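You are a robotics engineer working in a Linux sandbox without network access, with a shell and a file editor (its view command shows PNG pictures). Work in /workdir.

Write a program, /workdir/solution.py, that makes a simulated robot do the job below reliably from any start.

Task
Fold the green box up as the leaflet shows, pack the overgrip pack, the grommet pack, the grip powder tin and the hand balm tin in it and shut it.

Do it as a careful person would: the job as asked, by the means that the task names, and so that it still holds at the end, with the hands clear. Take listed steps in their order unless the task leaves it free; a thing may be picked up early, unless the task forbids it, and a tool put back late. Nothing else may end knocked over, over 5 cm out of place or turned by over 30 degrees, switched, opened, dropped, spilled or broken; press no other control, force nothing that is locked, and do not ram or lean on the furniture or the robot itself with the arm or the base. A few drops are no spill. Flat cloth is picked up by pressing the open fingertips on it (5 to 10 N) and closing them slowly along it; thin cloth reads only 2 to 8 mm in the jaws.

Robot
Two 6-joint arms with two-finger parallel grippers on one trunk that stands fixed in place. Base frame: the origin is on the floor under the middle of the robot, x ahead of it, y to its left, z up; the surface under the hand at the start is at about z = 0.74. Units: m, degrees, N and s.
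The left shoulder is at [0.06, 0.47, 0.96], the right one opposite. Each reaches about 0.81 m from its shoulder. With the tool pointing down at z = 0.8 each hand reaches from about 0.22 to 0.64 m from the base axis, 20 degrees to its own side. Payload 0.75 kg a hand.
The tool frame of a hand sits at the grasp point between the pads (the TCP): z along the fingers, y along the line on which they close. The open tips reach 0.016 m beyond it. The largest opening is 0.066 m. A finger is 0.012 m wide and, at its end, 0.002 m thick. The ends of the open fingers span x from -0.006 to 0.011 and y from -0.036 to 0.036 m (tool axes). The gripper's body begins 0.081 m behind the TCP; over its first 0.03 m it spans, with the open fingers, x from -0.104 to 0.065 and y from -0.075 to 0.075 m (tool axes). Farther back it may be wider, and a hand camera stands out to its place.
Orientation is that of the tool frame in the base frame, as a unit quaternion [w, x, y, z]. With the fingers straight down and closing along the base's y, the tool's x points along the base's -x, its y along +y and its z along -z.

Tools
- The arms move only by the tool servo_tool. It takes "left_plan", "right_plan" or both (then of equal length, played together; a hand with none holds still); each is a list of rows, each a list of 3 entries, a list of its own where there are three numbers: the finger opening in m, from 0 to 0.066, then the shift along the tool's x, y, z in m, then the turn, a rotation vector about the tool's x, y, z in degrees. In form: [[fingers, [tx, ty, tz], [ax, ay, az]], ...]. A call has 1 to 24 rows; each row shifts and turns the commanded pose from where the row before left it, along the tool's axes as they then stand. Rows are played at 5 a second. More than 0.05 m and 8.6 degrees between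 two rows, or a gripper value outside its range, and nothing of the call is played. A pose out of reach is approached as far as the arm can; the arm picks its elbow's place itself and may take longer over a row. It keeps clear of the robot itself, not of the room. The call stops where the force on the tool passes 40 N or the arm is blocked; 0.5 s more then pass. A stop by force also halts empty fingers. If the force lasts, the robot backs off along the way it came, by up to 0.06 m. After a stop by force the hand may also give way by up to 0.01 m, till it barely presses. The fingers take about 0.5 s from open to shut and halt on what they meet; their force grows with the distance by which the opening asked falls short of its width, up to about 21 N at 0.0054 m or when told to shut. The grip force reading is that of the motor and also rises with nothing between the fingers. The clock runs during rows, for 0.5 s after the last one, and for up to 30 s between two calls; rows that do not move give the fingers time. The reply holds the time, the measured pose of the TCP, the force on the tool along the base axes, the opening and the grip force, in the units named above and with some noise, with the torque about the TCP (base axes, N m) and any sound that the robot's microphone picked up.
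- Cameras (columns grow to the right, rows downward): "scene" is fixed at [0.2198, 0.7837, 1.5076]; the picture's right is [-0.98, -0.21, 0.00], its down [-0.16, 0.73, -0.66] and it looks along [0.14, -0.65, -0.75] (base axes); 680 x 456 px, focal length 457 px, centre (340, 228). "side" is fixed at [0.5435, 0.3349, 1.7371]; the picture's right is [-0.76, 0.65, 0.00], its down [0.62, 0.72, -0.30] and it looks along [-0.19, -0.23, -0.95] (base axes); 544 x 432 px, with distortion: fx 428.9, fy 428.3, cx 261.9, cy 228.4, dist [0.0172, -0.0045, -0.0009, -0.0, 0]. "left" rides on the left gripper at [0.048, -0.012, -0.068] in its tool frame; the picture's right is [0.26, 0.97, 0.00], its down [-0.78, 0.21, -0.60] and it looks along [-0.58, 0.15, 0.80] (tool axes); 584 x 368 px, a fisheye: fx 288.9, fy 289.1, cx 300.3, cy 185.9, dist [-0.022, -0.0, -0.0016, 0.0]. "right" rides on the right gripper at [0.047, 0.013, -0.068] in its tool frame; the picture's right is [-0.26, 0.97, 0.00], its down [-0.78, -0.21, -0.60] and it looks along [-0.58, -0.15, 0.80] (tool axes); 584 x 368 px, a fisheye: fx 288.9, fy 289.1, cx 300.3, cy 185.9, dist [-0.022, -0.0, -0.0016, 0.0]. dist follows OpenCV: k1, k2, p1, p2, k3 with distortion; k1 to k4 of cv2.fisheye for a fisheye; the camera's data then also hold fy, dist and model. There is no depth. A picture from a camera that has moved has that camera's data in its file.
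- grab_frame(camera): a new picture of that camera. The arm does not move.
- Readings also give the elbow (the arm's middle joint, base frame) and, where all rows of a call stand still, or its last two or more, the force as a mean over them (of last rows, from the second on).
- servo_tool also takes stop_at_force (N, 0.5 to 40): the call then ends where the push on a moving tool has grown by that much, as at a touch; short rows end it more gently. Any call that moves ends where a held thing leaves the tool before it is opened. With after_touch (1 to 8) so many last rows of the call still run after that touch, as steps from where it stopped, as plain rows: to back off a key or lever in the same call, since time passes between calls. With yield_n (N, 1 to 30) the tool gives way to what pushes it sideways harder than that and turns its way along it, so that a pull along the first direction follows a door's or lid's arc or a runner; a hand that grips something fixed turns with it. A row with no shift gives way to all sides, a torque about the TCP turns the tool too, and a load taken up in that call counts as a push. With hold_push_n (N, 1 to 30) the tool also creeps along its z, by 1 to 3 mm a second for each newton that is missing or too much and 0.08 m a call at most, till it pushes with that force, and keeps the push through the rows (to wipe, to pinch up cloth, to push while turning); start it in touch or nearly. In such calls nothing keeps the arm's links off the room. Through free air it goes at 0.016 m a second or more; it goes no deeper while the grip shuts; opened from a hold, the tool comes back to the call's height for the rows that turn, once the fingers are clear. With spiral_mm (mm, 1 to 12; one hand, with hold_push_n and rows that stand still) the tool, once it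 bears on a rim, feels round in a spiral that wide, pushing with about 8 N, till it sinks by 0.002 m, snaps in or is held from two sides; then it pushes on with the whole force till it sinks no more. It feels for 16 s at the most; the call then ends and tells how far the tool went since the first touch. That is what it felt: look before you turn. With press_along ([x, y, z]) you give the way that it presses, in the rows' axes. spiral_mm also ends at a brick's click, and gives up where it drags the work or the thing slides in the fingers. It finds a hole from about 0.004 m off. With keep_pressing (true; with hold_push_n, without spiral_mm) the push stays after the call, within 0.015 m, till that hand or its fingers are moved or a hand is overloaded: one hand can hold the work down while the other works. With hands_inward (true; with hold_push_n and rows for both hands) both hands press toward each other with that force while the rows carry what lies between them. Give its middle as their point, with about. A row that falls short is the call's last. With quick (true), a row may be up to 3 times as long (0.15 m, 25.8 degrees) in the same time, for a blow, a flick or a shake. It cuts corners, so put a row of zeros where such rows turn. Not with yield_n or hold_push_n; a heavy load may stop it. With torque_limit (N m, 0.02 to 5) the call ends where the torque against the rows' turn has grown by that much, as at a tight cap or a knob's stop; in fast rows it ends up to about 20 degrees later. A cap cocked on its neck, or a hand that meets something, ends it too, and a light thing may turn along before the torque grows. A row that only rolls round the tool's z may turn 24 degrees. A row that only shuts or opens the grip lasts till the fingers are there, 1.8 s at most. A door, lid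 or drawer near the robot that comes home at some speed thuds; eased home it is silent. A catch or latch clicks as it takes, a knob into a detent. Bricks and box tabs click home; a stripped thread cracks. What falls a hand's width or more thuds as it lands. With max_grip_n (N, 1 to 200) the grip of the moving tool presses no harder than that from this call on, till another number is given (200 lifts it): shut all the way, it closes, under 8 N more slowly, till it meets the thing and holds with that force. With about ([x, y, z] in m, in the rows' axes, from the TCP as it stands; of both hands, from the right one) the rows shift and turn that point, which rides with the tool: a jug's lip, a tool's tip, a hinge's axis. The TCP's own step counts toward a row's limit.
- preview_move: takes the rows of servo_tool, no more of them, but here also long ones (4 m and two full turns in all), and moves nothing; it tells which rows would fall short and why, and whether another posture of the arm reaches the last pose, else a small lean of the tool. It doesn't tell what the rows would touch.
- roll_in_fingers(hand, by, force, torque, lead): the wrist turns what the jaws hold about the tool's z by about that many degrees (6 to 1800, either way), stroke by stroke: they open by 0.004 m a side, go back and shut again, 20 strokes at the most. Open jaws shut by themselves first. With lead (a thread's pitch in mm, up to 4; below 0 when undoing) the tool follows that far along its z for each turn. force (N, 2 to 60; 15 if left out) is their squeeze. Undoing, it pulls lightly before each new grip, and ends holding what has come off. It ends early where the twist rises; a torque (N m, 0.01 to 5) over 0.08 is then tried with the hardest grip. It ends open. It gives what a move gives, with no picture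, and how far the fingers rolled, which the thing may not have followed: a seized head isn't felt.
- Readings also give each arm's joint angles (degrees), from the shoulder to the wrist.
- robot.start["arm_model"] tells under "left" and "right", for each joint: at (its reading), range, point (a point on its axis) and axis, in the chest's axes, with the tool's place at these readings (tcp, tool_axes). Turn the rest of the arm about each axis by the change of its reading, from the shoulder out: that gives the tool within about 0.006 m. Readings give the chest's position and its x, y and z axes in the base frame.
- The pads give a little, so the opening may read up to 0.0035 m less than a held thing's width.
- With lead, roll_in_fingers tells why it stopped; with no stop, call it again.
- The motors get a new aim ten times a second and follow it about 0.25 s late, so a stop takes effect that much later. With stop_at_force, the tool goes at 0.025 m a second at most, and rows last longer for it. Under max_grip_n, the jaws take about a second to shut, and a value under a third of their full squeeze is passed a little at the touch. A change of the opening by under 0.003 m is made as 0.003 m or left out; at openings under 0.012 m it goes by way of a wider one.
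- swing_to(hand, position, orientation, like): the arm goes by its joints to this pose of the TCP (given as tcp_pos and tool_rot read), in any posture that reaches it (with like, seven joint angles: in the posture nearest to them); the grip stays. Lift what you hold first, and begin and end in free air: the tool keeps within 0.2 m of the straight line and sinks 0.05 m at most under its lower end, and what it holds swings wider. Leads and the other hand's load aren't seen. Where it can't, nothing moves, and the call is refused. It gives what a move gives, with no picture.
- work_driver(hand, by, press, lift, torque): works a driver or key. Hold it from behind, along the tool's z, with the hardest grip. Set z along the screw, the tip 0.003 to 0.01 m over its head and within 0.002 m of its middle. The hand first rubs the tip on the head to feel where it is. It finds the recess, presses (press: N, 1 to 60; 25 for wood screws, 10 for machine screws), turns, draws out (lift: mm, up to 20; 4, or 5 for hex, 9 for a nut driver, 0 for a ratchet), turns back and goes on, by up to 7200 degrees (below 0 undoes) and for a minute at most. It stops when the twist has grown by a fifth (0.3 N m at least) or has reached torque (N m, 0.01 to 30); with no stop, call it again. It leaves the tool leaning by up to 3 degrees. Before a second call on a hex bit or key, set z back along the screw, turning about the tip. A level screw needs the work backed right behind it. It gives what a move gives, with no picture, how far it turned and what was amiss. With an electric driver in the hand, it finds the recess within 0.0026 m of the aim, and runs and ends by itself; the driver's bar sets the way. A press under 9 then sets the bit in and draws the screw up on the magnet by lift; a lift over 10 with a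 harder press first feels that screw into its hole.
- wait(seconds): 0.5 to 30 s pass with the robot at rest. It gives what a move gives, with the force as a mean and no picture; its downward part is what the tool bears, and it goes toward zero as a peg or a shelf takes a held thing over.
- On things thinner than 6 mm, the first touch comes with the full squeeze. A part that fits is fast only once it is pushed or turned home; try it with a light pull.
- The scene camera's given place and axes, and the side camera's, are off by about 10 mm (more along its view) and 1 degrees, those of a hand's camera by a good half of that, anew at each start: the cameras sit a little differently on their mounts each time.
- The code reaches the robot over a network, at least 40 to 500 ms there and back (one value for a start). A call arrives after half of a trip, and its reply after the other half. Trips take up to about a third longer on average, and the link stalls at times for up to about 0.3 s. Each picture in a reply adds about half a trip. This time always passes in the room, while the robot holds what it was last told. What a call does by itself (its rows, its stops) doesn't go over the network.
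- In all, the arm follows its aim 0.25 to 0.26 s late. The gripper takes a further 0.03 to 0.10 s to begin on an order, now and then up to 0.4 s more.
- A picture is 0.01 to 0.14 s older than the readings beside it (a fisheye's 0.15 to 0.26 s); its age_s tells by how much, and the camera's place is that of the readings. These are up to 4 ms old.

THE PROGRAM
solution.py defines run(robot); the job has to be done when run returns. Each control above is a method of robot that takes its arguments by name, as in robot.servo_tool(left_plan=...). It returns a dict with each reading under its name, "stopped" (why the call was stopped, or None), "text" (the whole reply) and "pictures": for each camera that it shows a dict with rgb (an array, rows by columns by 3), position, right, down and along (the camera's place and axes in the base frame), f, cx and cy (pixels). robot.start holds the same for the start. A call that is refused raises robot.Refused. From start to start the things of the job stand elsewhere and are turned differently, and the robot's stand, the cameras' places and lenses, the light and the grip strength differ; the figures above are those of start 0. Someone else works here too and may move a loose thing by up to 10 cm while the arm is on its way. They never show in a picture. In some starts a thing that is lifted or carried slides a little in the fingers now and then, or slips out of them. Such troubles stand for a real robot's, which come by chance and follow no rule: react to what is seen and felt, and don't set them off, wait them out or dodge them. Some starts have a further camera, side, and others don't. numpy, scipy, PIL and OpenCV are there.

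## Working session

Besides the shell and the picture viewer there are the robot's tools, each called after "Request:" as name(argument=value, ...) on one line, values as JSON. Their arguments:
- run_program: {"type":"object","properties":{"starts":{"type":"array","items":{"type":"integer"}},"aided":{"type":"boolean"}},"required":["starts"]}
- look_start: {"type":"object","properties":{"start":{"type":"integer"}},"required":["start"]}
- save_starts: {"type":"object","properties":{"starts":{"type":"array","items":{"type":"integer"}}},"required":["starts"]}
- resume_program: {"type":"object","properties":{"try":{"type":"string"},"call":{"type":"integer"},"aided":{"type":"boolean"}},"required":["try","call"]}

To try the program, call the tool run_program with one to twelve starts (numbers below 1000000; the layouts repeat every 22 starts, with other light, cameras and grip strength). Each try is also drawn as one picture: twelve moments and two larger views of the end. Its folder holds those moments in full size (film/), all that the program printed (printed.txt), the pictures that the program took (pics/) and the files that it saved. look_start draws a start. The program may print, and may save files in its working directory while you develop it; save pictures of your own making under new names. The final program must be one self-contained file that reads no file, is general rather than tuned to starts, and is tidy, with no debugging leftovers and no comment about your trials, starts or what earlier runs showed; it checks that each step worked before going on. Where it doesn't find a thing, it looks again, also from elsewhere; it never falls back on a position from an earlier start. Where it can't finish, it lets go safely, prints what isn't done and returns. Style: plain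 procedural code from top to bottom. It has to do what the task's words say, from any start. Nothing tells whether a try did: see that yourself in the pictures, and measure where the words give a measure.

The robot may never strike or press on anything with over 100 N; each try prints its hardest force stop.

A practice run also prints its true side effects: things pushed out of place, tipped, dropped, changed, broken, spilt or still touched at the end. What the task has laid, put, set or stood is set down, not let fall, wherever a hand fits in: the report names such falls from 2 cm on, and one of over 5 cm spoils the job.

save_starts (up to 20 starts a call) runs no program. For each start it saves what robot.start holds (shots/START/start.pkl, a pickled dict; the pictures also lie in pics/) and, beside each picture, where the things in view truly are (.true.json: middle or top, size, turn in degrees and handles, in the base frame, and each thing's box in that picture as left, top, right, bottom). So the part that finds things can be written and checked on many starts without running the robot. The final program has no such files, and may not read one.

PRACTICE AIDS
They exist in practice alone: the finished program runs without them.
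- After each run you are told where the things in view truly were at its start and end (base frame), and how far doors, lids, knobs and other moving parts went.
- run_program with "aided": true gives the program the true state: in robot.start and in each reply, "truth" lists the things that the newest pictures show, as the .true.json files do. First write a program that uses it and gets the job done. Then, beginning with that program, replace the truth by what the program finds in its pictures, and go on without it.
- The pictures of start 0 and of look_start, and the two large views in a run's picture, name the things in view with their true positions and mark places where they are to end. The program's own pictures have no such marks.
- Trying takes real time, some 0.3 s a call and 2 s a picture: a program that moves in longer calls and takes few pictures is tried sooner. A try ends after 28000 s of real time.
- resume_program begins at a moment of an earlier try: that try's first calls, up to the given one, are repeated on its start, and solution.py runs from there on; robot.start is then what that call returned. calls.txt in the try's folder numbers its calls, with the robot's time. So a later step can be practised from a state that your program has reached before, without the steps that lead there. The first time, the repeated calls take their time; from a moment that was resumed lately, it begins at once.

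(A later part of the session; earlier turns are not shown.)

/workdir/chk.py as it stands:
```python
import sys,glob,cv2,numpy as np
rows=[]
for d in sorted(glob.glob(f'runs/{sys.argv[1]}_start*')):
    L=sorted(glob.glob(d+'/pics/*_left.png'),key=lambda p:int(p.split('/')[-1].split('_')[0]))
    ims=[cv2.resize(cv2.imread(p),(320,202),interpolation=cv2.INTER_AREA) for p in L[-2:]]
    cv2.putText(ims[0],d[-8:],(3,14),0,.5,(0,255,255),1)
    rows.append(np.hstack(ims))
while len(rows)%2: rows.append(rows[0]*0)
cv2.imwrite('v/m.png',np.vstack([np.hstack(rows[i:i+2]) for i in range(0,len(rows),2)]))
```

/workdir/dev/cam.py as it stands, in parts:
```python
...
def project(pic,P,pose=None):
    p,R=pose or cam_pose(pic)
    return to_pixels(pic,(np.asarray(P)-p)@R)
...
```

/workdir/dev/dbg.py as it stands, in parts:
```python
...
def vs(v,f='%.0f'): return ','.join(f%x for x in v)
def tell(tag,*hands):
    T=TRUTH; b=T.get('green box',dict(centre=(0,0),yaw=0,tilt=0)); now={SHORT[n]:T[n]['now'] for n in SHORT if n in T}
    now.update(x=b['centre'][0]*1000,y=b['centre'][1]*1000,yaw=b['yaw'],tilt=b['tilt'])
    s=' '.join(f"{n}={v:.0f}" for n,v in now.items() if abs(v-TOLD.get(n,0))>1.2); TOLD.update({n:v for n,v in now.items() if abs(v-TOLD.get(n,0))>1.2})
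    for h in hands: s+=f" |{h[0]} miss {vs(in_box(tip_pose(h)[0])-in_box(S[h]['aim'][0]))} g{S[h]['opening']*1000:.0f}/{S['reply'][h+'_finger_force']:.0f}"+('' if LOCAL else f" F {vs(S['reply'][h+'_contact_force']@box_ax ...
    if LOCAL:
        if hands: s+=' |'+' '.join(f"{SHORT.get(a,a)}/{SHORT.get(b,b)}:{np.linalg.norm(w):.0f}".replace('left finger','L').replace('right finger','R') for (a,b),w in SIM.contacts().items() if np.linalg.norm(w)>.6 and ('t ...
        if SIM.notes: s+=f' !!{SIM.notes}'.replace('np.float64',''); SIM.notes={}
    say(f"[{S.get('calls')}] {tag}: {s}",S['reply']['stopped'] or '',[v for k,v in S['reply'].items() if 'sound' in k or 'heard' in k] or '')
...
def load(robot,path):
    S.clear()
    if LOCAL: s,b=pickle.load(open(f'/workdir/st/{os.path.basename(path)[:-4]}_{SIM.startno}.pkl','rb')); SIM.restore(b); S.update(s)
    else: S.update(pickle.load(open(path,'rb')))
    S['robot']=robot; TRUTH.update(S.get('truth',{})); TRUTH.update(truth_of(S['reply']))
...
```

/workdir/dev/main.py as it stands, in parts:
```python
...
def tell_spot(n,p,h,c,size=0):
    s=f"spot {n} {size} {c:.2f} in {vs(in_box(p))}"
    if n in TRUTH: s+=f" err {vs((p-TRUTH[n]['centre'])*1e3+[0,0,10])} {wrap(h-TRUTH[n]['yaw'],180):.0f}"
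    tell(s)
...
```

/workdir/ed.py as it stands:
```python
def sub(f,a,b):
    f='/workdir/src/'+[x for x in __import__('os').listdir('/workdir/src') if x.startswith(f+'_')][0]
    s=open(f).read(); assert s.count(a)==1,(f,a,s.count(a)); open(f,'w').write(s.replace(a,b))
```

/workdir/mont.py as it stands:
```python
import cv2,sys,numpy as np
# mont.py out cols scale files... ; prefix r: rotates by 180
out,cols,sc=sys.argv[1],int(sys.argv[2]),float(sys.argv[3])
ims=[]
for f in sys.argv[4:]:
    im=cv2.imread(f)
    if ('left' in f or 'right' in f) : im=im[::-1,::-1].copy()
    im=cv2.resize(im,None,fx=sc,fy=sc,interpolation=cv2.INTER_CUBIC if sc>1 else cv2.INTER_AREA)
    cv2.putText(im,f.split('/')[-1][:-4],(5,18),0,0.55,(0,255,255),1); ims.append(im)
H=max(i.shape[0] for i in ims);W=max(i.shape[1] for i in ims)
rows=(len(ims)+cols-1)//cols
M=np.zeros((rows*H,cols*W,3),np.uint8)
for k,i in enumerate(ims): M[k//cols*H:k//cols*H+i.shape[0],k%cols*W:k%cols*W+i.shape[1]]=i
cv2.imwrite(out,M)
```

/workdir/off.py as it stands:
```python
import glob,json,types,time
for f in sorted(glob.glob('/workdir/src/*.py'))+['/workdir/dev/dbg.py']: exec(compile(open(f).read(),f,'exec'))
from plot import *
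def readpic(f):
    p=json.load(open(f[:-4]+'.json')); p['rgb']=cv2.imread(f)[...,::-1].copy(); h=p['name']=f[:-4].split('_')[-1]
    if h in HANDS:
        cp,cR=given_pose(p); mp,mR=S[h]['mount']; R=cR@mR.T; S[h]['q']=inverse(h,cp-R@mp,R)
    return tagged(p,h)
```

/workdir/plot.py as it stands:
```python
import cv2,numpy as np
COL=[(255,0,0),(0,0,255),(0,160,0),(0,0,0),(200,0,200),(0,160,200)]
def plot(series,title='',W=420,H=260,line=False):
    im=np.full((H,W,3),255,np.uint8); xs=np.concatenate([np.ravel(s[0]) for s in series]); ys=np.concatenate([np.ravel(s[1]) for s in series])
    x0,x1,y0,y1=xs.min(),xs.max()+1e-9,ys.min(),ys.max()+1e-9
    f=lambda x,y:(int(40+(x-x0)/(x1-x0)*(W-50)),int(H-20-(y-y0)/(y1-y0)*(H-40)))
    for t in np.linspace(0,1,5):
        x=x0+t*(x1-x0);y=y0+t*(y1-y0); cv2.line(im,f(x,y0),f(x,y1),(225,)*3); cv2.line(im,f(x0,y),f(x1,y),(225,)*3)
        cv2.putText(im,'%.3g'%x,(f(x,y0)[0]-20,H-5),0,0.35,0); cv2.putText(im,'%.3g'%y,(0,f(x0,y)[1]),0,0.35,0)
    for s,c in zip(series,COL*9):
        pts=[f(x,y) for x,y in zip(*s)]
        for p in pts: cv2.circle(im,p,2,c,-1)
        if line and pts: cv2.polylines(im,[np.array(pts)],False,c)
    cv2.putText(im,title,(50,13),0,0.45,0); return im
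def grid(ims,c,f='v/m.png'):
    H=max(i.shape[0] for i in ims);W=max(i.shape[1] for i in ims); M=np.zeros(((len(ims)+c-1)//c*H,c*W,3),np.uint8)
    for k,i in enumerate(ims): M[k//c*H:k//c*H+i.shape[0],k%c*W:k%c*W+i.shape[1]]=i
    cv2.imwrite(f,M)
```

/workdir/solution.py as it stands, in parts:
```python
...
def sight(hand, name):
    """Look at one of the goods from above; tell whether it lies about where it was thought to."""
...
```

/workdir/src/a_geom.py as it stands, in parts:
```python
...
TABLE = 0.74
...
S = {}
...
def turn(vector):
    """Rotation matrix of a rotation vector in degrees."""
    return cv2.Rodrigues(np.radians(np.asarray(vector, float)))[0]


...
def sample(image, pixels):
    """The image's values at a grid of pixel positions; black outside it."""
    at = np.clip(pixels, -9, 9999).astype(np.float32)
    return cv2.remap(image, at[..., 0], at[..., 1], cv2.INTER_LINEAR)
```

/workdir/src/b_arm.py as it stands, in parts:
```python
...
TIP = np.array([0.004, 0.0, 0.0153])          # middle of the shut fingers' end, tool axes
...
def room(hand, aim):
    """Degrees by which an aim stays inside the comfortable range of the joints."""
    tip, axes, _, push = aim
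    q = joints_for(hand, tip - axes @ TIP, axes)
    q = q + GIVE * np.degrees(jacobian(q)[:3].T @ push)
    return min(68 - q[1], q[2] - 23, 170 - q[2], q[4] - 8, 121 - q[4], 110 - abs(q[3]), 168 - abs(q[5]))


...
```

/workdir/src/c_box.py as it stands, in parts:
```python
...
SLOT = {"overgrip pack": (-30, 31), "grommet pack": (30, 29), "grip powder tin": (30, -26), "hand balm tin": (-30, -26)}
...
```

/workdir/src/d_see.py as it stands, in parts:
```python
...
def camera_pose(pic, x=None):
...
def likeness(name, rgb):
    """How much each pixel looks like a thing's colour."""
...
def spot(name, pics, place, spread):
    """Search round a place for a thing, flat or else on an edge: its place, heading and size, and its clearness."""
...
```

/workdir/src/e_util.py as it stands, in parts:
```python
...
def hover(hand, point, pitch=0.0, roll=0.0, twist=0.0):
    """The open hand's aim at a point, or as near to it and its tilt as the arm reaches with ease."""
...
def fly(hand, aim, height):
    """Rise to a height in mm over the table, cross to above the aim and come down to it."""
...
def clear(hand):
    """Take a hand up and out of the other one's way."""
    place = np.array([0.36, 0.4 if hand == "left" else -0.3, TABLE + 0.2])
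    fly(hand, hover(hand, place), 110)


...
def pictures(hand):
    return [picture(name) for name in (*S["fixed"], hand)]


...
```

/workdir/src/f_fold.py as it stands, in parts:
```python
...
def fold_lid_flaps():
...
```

```bash
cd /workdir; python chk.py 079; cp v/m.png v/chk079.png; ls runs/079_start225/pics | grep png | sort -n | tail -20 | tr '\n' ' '
```

```text
671_side.png 673_left.png 676_scene.png 677_side.png 679_right.png 681_scene.png 682_side.png 684_right.png 686_scene.png 687_side.png 689_right.png 691_scene.png 692_side.png 694_right.png 696_scene.png 697_side.png 699_right.png 701_scene.png 702_side.png 704_right.png 
```

View /workdir/v/chk079.png

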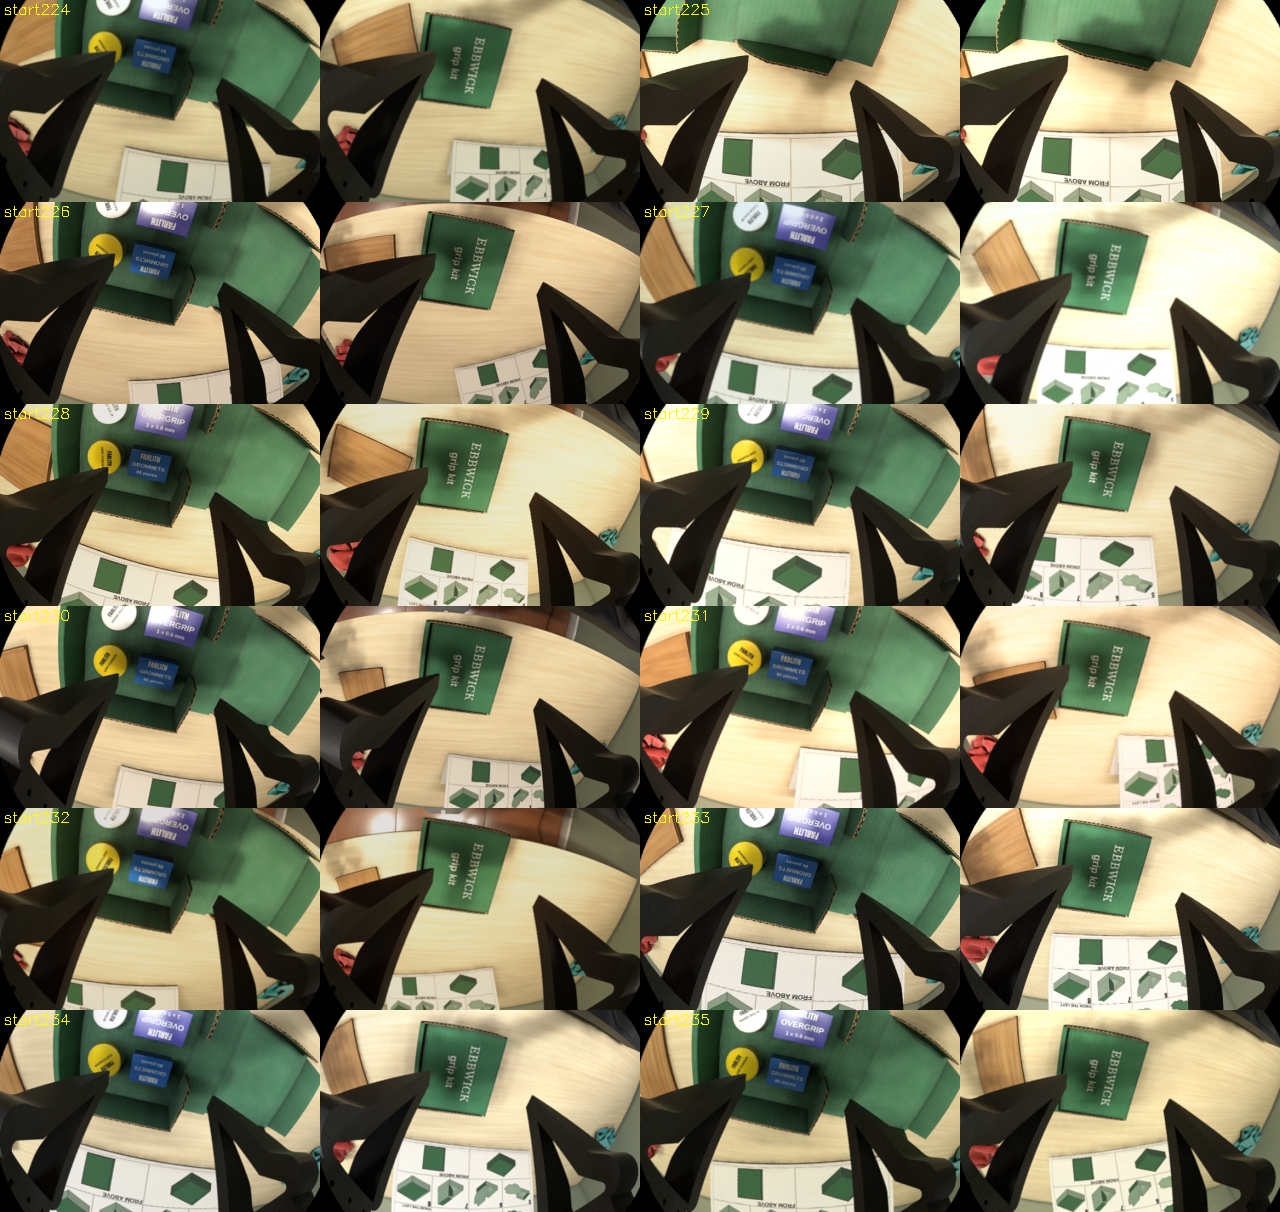

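```bash
cd /workdir && P=runs/079_start225/pics; python mont.py v/m.png 3 0.85 $P/676_scene.png $P/677_side.png $P/679_right.png $P/684_right.png $P/689_right.png $P/694_right.png $P/699_right.png $P/704_right.png $P/701_scene.png
```

```text
(no output)
```

View /workdir/v/m.png

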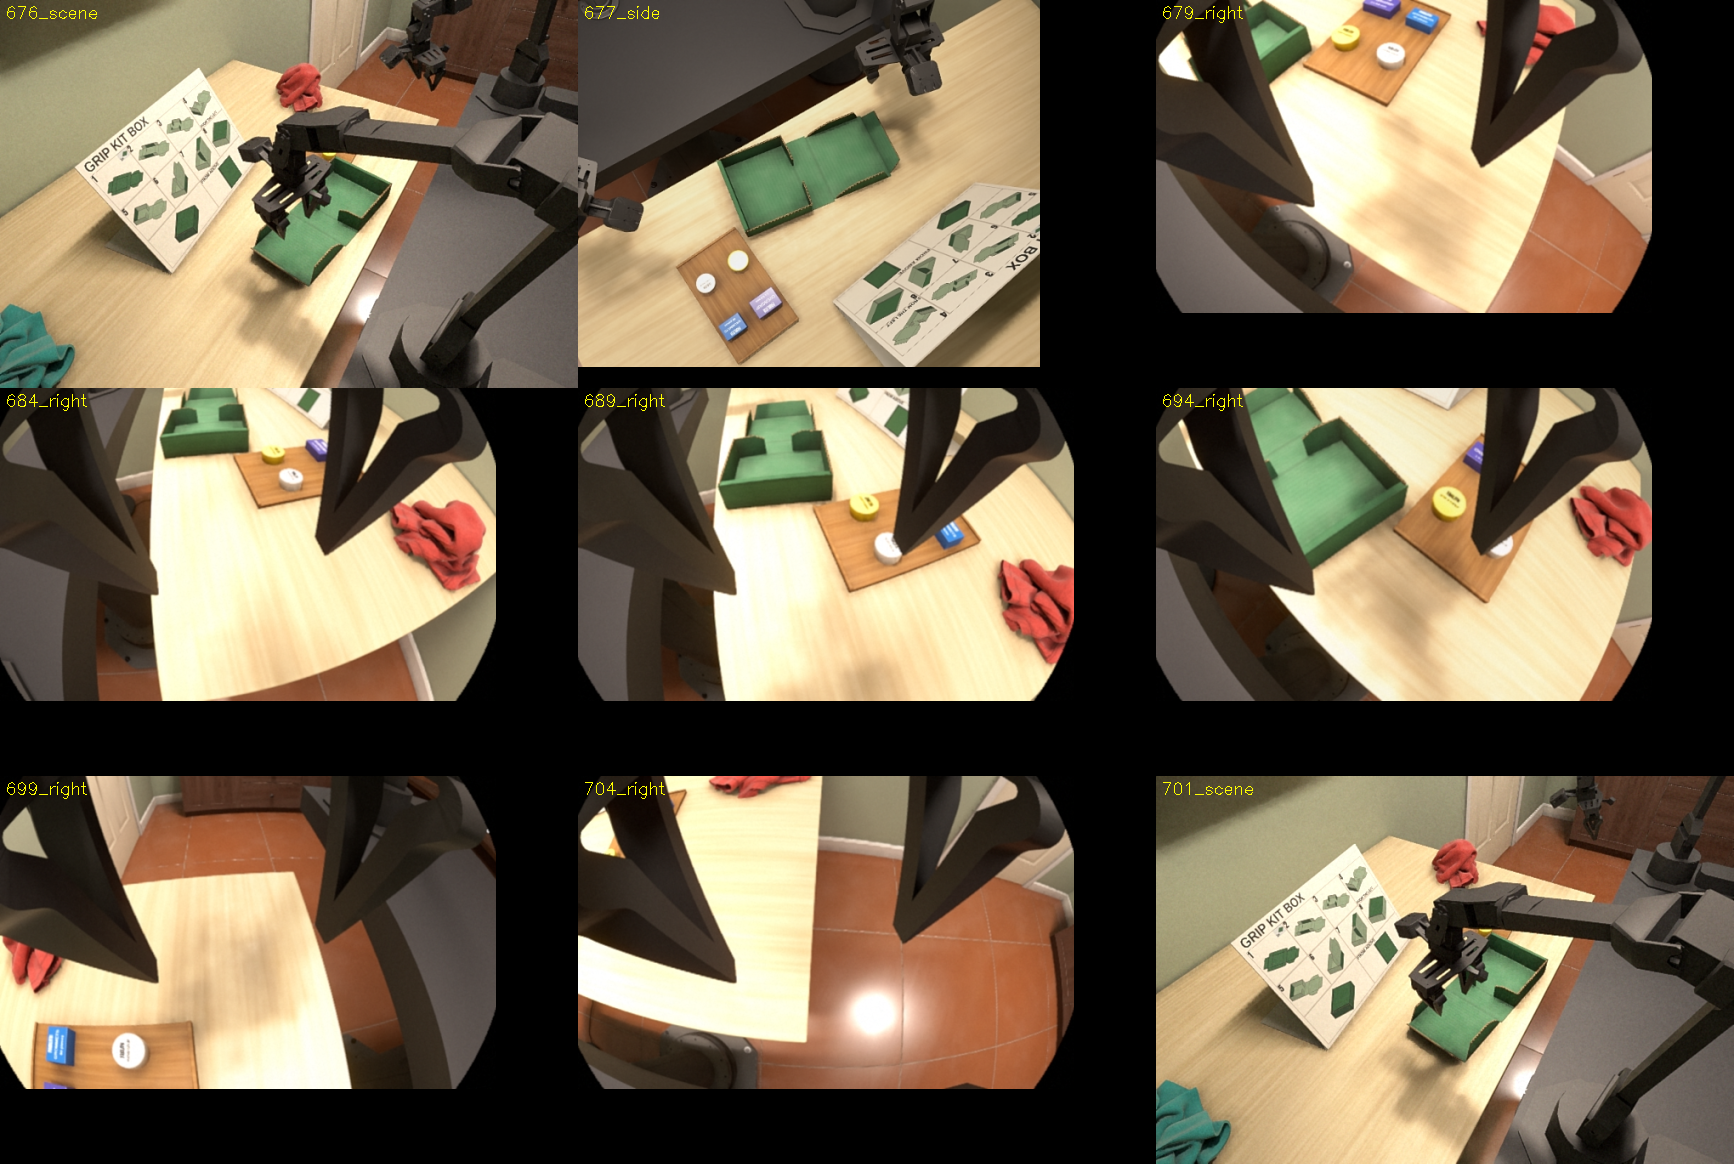

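```bash
cd /workdir && cat > t53.py <<'E'
exec(open('/workdir/off.py').read())
import pickle
def setup(run,picfile):
    S.clear(); S.update(pickle.load(open(f'runs/{run}/fold_lid_flaps.pkl','rb')))
    pic=readpic(picfile); rgb=pic['rgb']
    return pic
pic=setup('075_start220',sorted(glob.glob('runs/075_start220/pics/*_right.png'))[0])
rgb=cv2.imread('runs/079_start225/pics/704_right.png')[...,::-1].astype(float)
dark=cv2.morphologyEx(np.uint8(rgb[...,0]<95),cv2.MORPH_CLOSE,np.ones((45,45)))
FREE=np.float32(cv2.erode(1-dark,np.ones((13,13)),borderValue=0))
cv2.imwrite('v/free.png',FREE*255)
xs=np.arange(0.2,0.721,0.02); ys=np.arange(0.2,-0.441,-0.02)
def covered(aim):
    tip,axes=aim[:2]; p=tip-axes@TIP; mp,mR=S['right']['mount']; pose=(p+axes@mp,axes@mR)
    G=np.stack(np.meshgrid(xs,ys,[TABLE+0.02],indexing='ij'),-1).reshape(-1,1,3)
    ring=np.array([turn(Z*a)[:,0] for a in range(0,360,45)])*0.033
    ok=sample(FREE,project(pic,pose,G+ring)).min(1)>0.5
    d=G[:,0]-pose[0]; ok&=np.hypot(d[:,0],d[:,1])<1.35*abs(d[:,2])
    return ok.reshape(len(xs),len(ys))
def show(views):
    first=np.full((len(xs),len(ys)),-1); count=np.zeros_like(first)
    for k,aim in enumerate(views):
        c=covered(aim); first[(first<0)&c]=k; count+=c
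        print(k,vs(aim[0],'%.2f'),'z',vs(aim[1][:,2],'%.2f'),'room %.0f'%room('right',aim))
    print('     y=0.2'+' '*21+'-0.44')
    for i in range(len(xs))[::-1]: print('%.2f'%xs[i],''.join('.' if f<0 else str(f) for f in first[i]),' ',''.join(str(c) if c else '.' for c in count[i]))
def view(x,y,twist,h=0.2): return hover("right", np.array([x, y, TABLE + h]), -18 * (not twist), 0, twist)
if __name__=='__main__':
    show([view(*v) for v in ((0.29, -0.23, 0), (0.34, -0.36, 70), (0.36, -0.22, 50),(0.33, -0.06, 0), (0.36, -0.12, -130), (0.3, -0.4, 0))])
E
python t53.py
```

```text
0 0.29,-0.23,0.94 z -0.21,-0.22,-0.95 room 28
1 0.34,-0.36,0.94 z 0.00,0.00,-1.00 room 48
2 0.36,-0.22,0.94 z 0.00,0.00,-1.00 room 44
3 0.32,-0.08,0.94 z -0.17,-0.26,-0.95 room 9
4 0.36,-0.12,0.94 z 0.00,0.00,-1.00 room 36
5 0.30,-0.40,0.94 z -0.30,-0.09,-0.95 room 32
     y=0.2                     -0.44
0.72 .................................   .................................
0.70 .....................2222........   .....................1111........
0.68 .................222222222..1111.   .................111111111..1111.
0.66 .................2222222111111111   .................1112111222111111
0.64 ........3........2222221111111111   ........1........1112112222211111
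0.62 ......333.......00022222111111111   ......111.......12212122222222222
0.60 .....33333.....000002222111111111   .....11111.....111231222322322222
0.58 ....333333....0000002222111111111   ....111111....1111232332334222222
0.56 ...33333333..00000002222111111110   ...11111111..11111231333444322223
0.54 ..333333333.000000002222211111100   ..111111111.111111232233343332233
0.52 ..3333332233000000000222211111100   ..1111112211111111123233333332232
0.50 ..3333332220000000000222231111000   ..1111112223111211123223323333432
0.48 ..3333322220000000000222231111000   ..1111122223311222233222323344532
0.46 .33333322000000000000022311110000   .11111122333323223343322233445522
0.44 333333000000000000000022111110000   111111233333333333344422244445542
0.42 333333200000000000000011111100000   111111233333333333554443334454332
0.40 333333222000000000000001111100000   111111222333344444555553333344332
0.38 .33333222220000000000000111000000   .11111222223344455555544222444332
0.36 .....3222222200000000000000000000   .....1222222244455555543333343332
0.34 ......222222211000000000000000000   ......112222233455555533333343332
0.32 ......222222211110000000000000000   ......111112233235553333333343332
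0.30 ......222222311111100000000000045   ......111111122333433333333233321
0.28 ......222....11111110000000004455   ......111....22333333211232232211
0.26 .............11114440000000444455   .............11221112111111112211
0.24 .............1.44444..000....4455   .............1.11111..111....1211
0.22 ...............44444.............   ...............11111.............
0.20 ..............4444444............   ..............1111111............[ WARN:0@0.524] global loadsave.cpp:1063 imwrite_ Unsupported depth image for selected encoder is fallbacked to CV_8U.
```

```bash
cd /workdir && cat > t54.py <<'E'
__name__='x'
exec(open('t53.py').read())
cands=[(round(x,2),round(y,2),t) for x in np.arange(0.26,0.51,0.02) for y in np.arange(-0.42,0.01,0.03) for t in (0,)]+[(round(x,2),round(y,2),t) for x in np.arange(0.26,0.51,0.04) for y in np.arange(-0.42,0.01,0.06) for t in (30,-30,50,70,-70,-130)]
A={c:view(*c) for c in cands}
A={c:a for c,a in A.items() if np.linalg.norm(a[0][:2]-c[:2])<0.005 and room('right',a)>8}
C={c:covered(a) for c,a in A.items()}
GX,GY=np.meshgrid(xs,ys,indexing='ij')
W=((GX>0.23)&(GX<0.69)&(GY<0.09)&(GY>-0.43))*(0.2+np.exp(-((GX-0.42)/0.17)**2-((GY+0.15)/0.17)**2))
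chosen=[(0.29,-0.23,0)]; count=covered(view(*chosen[0]))*1
for k in range(6):
    c=max(C,key=lambda c:(W*C[c]*0.15**count).sum()); chosen.append(c); count=count+C[c]
    print(c,'uncovered %.3f once %.3f'%((W*(count==0)).sum()/W.sum(),(W*(count==1)).sum()/W.sum()))
show([view(*c) for c in chosen])
E
python t54.py 2>&1 | sed 's/np.float64//g'
```

```text
[ WARN:0@0.302] global loadsave.cpp:1063 imwrite_ Unsupported depth image for selected encoder is fallbacked to CV_8U.
((0.28), (-0.09), 0) uncovered 0.199 once 0.589
((0.46), (-0.18), 30) uncovered 0.092 once 0.496
((0.26), (-0.24), 30) uncovered 0.055 once 0.270
((0.42), (-0.18), 0) uncovered 0.023 once 0.216
((0.42), (-0.12), -70) uncovered 0.008 once 0.127
((0.38), (-0.12), 70) uncovered 0.004 once 0.081
0 0.29,-0.23,0.94 z -0.21,-0.22,-0.95 room 28
1 0.28,-0.09,0.94 z -0.15,-0.27,-0.95 room 16
2 0.46,-0.18,0.94 z 0.00,0.00,-1.00 room 33
3 0.26,-0.24,0.94 z 0.00,0.00,-1.00 room 48
4 0.42,-0.18,0.94 z -0.24,-0.19,-0.95 room 11
5 0.42,-0.12,0.94 z 0.00,0.00,-1.00 room 32
6 0.38,-0.12,0.94 z 0.00,0.00,-1.00 room 36
     y=0.2                     -0.44
0.72 ...........2.44444455222222222...   ...........1.11111111111111111...
0.70 ..........224444444552222222222..   ..........232221111112211111111..
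0.68 .....5..62222444444452222222222..   .....1..12233222111212222111111..
0.66 ......562222244444442222222222244   ......112233322221222222221111111
0.64 ......622222224444442222222222244   ......132233332221222222222111211
0.62 .....6222222222400042222222222444   .....1234333333232322222222211111
0.60 .....4222222222000002212222254444   .....2333433333422332232222211111
0.58 .....2111222220000002111123334444   .....1444343334433442444432232111
0.56 .....1111222200000002111113333440   .....2234333344434442444432332112
0.54 ....11111122000000002111111333300   ....22223433444434443444333222222
0.52 ....11111122000000000111111113300   ....22222323444434444443333332222
0.50 ...111111110000000000111111113000   ...122222233444544445533233332322
0.48 ..1111111110000000000111111111000   ..1111111114334544445443333333322
0.46 ..1111111000000000000011111110000   ..1111111224323444444543333334422
0.44 ...111000000000000000011111110000   ...111222234432453444543333334332
0.42 ..1111100000000000000011111100000   ..1111122344433233344543333333321
0.40 .11111111000000000000001111100000   .22222222444443322344554433122111
0.38 111111111110000000000000111000000   122222223334444332445555333222211
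0.36 111111111111100000000000000000000   122222223333344443345544432222222
0.34 111111111111111000000000000000000   122222233333333433334444332222222
0.32 .66111111111111110000000000000000   .11222233444333323334443322222221
0.30 ..666643111111111110000000000005.   ..111123334333322223323322222221.
0.28 ..666663323111111111000000000555.   ..111112232222222222223322222111.
0.26 ..666663233331111113000000055555.   ..111112321112222221222222211111.
0.24 ...666223333.111113333000555555..   ...111232111.111121111222111111..
0.22 ...66666................5555555..   ...11111................1111111..
0.20 ....666.........6.......555555...   ....111.........1.......111111...
```

```bash
cd /workdir && cat > t55.py <<'E'
exec(open('/workdir/off.py').read())
import pickle
S.update(pickle.load(open('runs/075_start220/fold_lid_flaps.pkl','rb'))); S['x'][17:]=0
P='runs/079_start225/pics/'
for f in ('676_scene','677_side','679_right','684_right','689_right','694_right','699_right','704_right'):
    pic=readpic(P+f+'.png'); row=[]
    for name in list(SLOT)+['board']:
        (p,h,size),c=spot(name,[pic],np.array([0.45,-0.1,TABLE+0.005]),0.33); row.append('%s %.2f @%s'%(name[:5],c,vs(p[:2]*1000)))
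    print(f,' | '.join(row),flush=True)
pic=readpic(P+'677_side.png'); uv=project(pic,camera_pose(pic),np.array([[0.579,-0.022,0.768]]))[0].astype(int)
patch=pic['rgb'][uv[1]-30:uv[1]+30,uv[0]-30:uv[0]+30]
cv2.imwrite('v/m.png',cv2.resize(np.uint8(np.hstack([patch[...,::-1],np.repeat(likeness('overgrip pack',patch)[...,None]*255,3,2)])),None,fx=6,fy=6,interpolation=0))
E
python t55.py; grep -h "spot" -c runs/075*/out.txt | tr '\n' ' '
```

```text
676_scene overg 0.00 @108,-442 | gromm 0.00 @108,-442 | grip  0.50 @493,-37 | hand  0.57 @678,141 | board 0.36 @319,-113
677_side overg 0.24 @581,-11 | gromm 0.76 @587,-92 | grip  0.26 @298,187 | hand  0.98 @482,-97 | board 0.56 @530,-54
679_right overg 0.76 @585,-45 | gromm 0.84 @589,-124 | grip  0.83 @495,-33 | hand  0.97 @491,-116 | board 0.68 @532,-81
684_right overg 0.59 @633,3 | gromm 0.00 @108,-442 | grip  0.68 @530,15 | hand  0.92 @521,-79 | board 0.45 @173,-238
689_right overg 0.22 @581,-116 | gromm 0.51 @586,-121 | grip  0.80 @495,-14 | hand  0.71 @487,-101 | board 0.57 @534,-71
694_right overg 0.39 @572,-29 | gromm 0.00 @108,-442 | grip  0.84 @471,-33 | hand  0.61 @668,98 | board 0.51 @518,-75
699_right overg 0.29 @576,-90 | gromm 0.85 @568,-119 | grip  0.24 @430,-280 | hand  0.99 @469,-115 | board 0.34 @470,-190
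704_right overg 0.00 @108,-442 | gromm 0.00 @108,-442 | grip  0.30 @533,-12 | hand  0.60 @717,-118 | board 0.48 @597,9
10 11 10 11 12 12 10 12 12 10 10 10 
```

View /workdir/v/m.png

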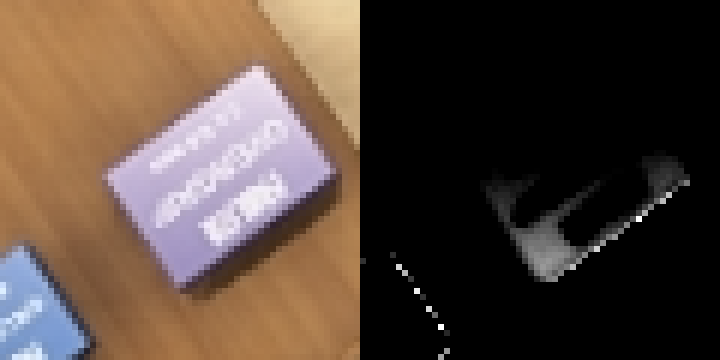

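```bash
cd /workdir && python - <<'E'
from ed import sub
sub('e','''def search_table(name):
    """Look for a loose thing all over the table, from one place after another."""
    for x, y, twist, least in ((0.29, -0.23, 0, 0.7), (0.34, -0.36, 70, 0.7), (0.36, -0.22, 50, 0.65),
                               (0.33, -0.06, 0, 0.6), (0.36, -0.12, -130, 0.55), (0.3, -0.4, 0, 0.5)):
        fly("right", hover("right", np.array([x, y, TABLE + 0.2]), -18 * (not twist), 0, twist), 110)
        S[name], clearness = spot(name, pictures("right"), np.array([0.45, -0.1, TABLE + 0.005]), 0.33)
        if clearness > (0.45 if name == "board" else least):
            return
    raise RuntimeError(f"the {name} is not to be found")
''','''# Places and twists of the right hand from which its camera, taken together, sees all of the table in reach.
LOOKOUTS = ((0.29, -0.23, 0), (0.42, -0.18, 0), (0.34, -0.36, 70), (0.36, -0.22, 50), (0.46, -0.18, 30),
            (0.28, -0.09, 0), (0.42, -0.12, -70), (0.36, -0.12, -130), (0.3, -0.4, 0), (0.26, -0.24, 30))


def search_table(name):
    """Look for a loose thing from one lookout after another, and keep the clearest sighting."""
    best = 0
    for x, y, twist in LOOKOUTS:
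        fly("right", hover("right", np.array([x, y, TABLE + 0.2]), -18 * (not twist), 0, twist), 110)
        seen, clearness = spot(name, pictures("right"), np.array([0.45, -0.1, TABLE + 0.005]), 0.33)
        tell_spot(name, *seen[:2], clearness, 'from %s %s' % (x, y))
        if clearness > best:
            S[name], best = seen, clearness
        if best > (0.45 if name == "board" else 0.7):
            return
    if best < 0.5:
        raise RuntimeError(f"the {name} is not to be found")
''')
E
cat > t56.py <<'E'
__name__='x'
exec(open('t53.py').read())
show([view(*c) for c in LOOKOUTS])
E
python t56.py 2>/dev/null | tail -38
python - <<'E'
import glob,re,collections,numpy as np
D=collections.defaultdict(list)
for f in glob.glob('/workdir/runs/06[0-4]*/out.txt')+glob.glob('/workdir/runs/07[35]*/out.txt'):
    for l in open(f):
        m=re.search(r'spot (\w+ \w+)[^()]*(?:\(.*?\))? ([\d.]+) in (-?\d+),(-?\d+)',l)
        if m: D[m[1],abs(int(m[3]))<80 and abs(int(m[4]))<70].append((float(m[2]),f.split('/')[-2]))
for k,v in sorted(D.items()): print(k,len(v),sorted(v)[:6])
E
```

```text
0 0.29,-0.23,0.94 z -0.21,-0.22,-0.95 room 28
1 0.42,-0.18,0.94 z -0.24,-0.19,-0.95 room 11
2 0.34,-0.36,0.94 z 0.00,0.00,-1.00 room 48
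3 0.36,-0.22,0.94 z 0.00,0.00,-1.00 room 44
4 0.46,-0.18,0.94 z 0.00,0.00,-1.00 room 33
5 0.28,-0.09,0.94 z -0.15,-0.27,-0.95 room 16
6 0.42,-0.12,0.94 z 0.00,0.00,-1.00 room 32
7 0.36,-0.12,0.94 z 0.00,0.00,-1.00 room 36
8 0.30,-0.40,0.94 z -0.30,-0.09,-0.95 room 32
9 0.26,-0.24,0.94 z 0.00,0.00,-1.00 room 48
     y=0.2                     -0.44
0.72 ...........4.11111166444444444...   ...........1.11111111111111111...
0.70 ..........411111111663333444444..   ..........121111111113322111111..
0.68 .....6...44111111111333333442222.   .....1...11221111223233332112221.
0.66 ......6.4411111111113333222222211   ......1.1122211112334333443222222
0.64 .......44411111111113332222222111   .......21122221112334334444322322
0.62 ......411111111100013333222222111   ......123222222123434333444433333
0.60 .....1111111111000003333222221111   .....1222322222322453343444533333
0.58 .....4111111110000003333222211111   .....1333232223333564665655454333
0.56 .....4441111100000003333222111110   .....2223222233334563666765554334
0.54 ....44444111000000001333322111100   ....22222322333334564566565444444
0.52 ....44443341000000000333321111100   ....22223312333334455565555554443
0.50 ...544443330000000000133311111000   ...122223333333544456645445554643
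0.48 ..5555533330000000000111111111000   ..1111122224323555556554545566643
0.46 ..5555533000000000000011111110000   ..1111122334324456665654455667733
0.44 ...555000000000000000011111110000   ...111233344433565666754466667653
0.42 ..5555300000000000000011111100000   ..1111233444434345676775556666542
0.40 .55555333000000000000001111200000   .11111222444454434677886656455332
0.38 555555333330000000000000222000000   111111223334455455778877555555432
0.36 555555333333300000000000000000000   111111223333355566678866654454443
0.34 555555333333322000000000000000000   111111233333344566667766554454443
0.32 ...555333113322220000000000000000   ...111233444344346666665544454442
0.30 ......113333522222200000000000068   ......233343233444555455444344431
0.28 ......333495522222220000000006668   ......122212233445554333343343321
0.26 .......94999922225570000000666668   .......12111133443323222222223321
0.24 ......449999.25555779900066666688   ......121111.21223221122211112311
0.22 ...............77777....6666666..   ...............11111....1111111..
0.20 ..............7777777...666666...   ..............1111111...111111...
('grip powder', False) 94 [(0.0, '063_start127'), (0.08, '063_start130'), (0.09, '063_start126'), (0.11, '075_start159'), (0.14, '061_start111'), (0.23, '063_start128')]
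('grip powder', True) 108 [(0.7, '061_start112'), (0.75, '061_start112'), (0.76, '063_start127'), (0.84, '063_start127'), (0.93, '061_start108'), (0.93, '061_start114')]
('grommet pack', False) 109 [(0.0, '063_start123'), (0.0, '063_start126'), (0.0, '063_start129'), (0.37, '061_start106'), (0.38, '075_start163'), (0.53, '063_start128')]
('grommet pack', True) 132 [(0.86, '060_start104'), (0.86, '061_start112'), (0.86, '075_start163'), (0.88, '063_start128'), (0.88, '064_start131'), (0.89, '061_start119')]
('hand balm', False) 98 [(0.2, '060_start101'), (0.25, '063_start124'), (0.33, '063_start130'), (0.43, '063_start125'), (0.5, '063_start128'), (0.59, '063_start125')]
('hand balm', True) 120 [(0.63, '073_start148'), (0.64, '063_start121'), (0.69, '064_start134'), (0.71, '061_start119'), (0.71, '064_start134'), (0.71, '064_start134')]
('overgrip pack', False) 89 [(0.0, '063_start129'), (0.35, '063_start126'), (0.76, '073_start147'), (0.79, '061_start118'), (0.79, '073_start146'), (0.8, '060_start103')]
('overgrip pack', True) 124 [(0.73, '075_start216'), (0.76, '064_start131'), (0.77, '064_start141'), (0.77, '073_start153'), (0.78, '061_start106'), (0.78, '063_start126')]
```

```bash
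cd /workdir && python - <<'E'
from ed import sub
sub('h','''def sight(hand, name):
''','''def sight(hand, name, least):
''')
sub('h','''    if clearness < 0.6:
        clear("left")''','''    if clearness < least:
        clear("left")''')
sub('h','''            if not sight(hand, name):''','''            if not sight(hand, name, 0.6 - 0.015 * round_):''')
sub('e','''# Places and twists of the right hand from which its camera, taken together, sees all of the table in reach.''',
'''# The right hand's places and twists for a search; together they show its camera the table within reach.''')
E
./fin && cp solution.py bak/final_4.py && rm -rf bak/src_2310 && cp -r src bak/src_2310 && diff bak/final_3.py solution.py; rm -rf runs/06[0-4]*/pics runs/073*/pics
```

```text
1600 lines, longest 120
884a885,889
> # The right hand's places and twists for a search; together they show its camera the table within reach.
> LOOKOUTS = ((0.29, -0.23, 0), (0.42, -0.18, 0), (0.34, -0.36, 70), (0.36, -0.22, 50), (0.46, -0.18, 30),
>             (0.28, -0.09, 0), (0.42, -0.12, -70), (0.36, -0.12, -130), (0.3, -0.4, 0), (0.26, -0.24, 30))
> 
> 
886,888c891,893
<     """Look for a loose thing all over the table, from one place after another."""
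<     for x, y, twist, least in ((0.29, -0.23, 0, 0.7), (0.34, -0.36, 70, 0.7), (0.36, -0.22, 50, 0.65),
<                                (0.33, -0.06, 0, 0.6), (0.36, -0.12, -130, 0.55), (0.3, -0.4, 0, 0.5)):
---
>     """Look for a loose thing from one lookout after another, and keep the clearest sighting."""
>     best = 0
>     for x, y, twist in LOOKOUTS:
890,891c895,898
<         S[name], clearness = spot(name, pictures("right"), np.array([0.45, -0.1, TABLE + 0.005]), 0.33)
<         if clearness > (0.45 if name == "board" else least):
---
>         seen, clearness = spot(name, pictures("right"), np.array([0.45, -0.1, TABLE + 0.005]), 0.33)
>         if clearness > best:
>             S[name], best = seen, clearness
>         if best > (0.45 if name == "board" else 0.7):
893c900,901
<     raise RuntimeError(f"the {name} is not to be found")
---
>     if best < 0.5:
>         raise RuntimeError(f"the {name} is not to be found")
1356c1364
< def sight(hand, name):
---
> def sight(hand, name, least):
1361c1369
<     if clearness < 0.6:
---
>     if clearness < least:
1421c1429
<             if not sight(hand, name):
---
>             if not sight(hand, name, 0.6 - 0.015 * round_):
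```

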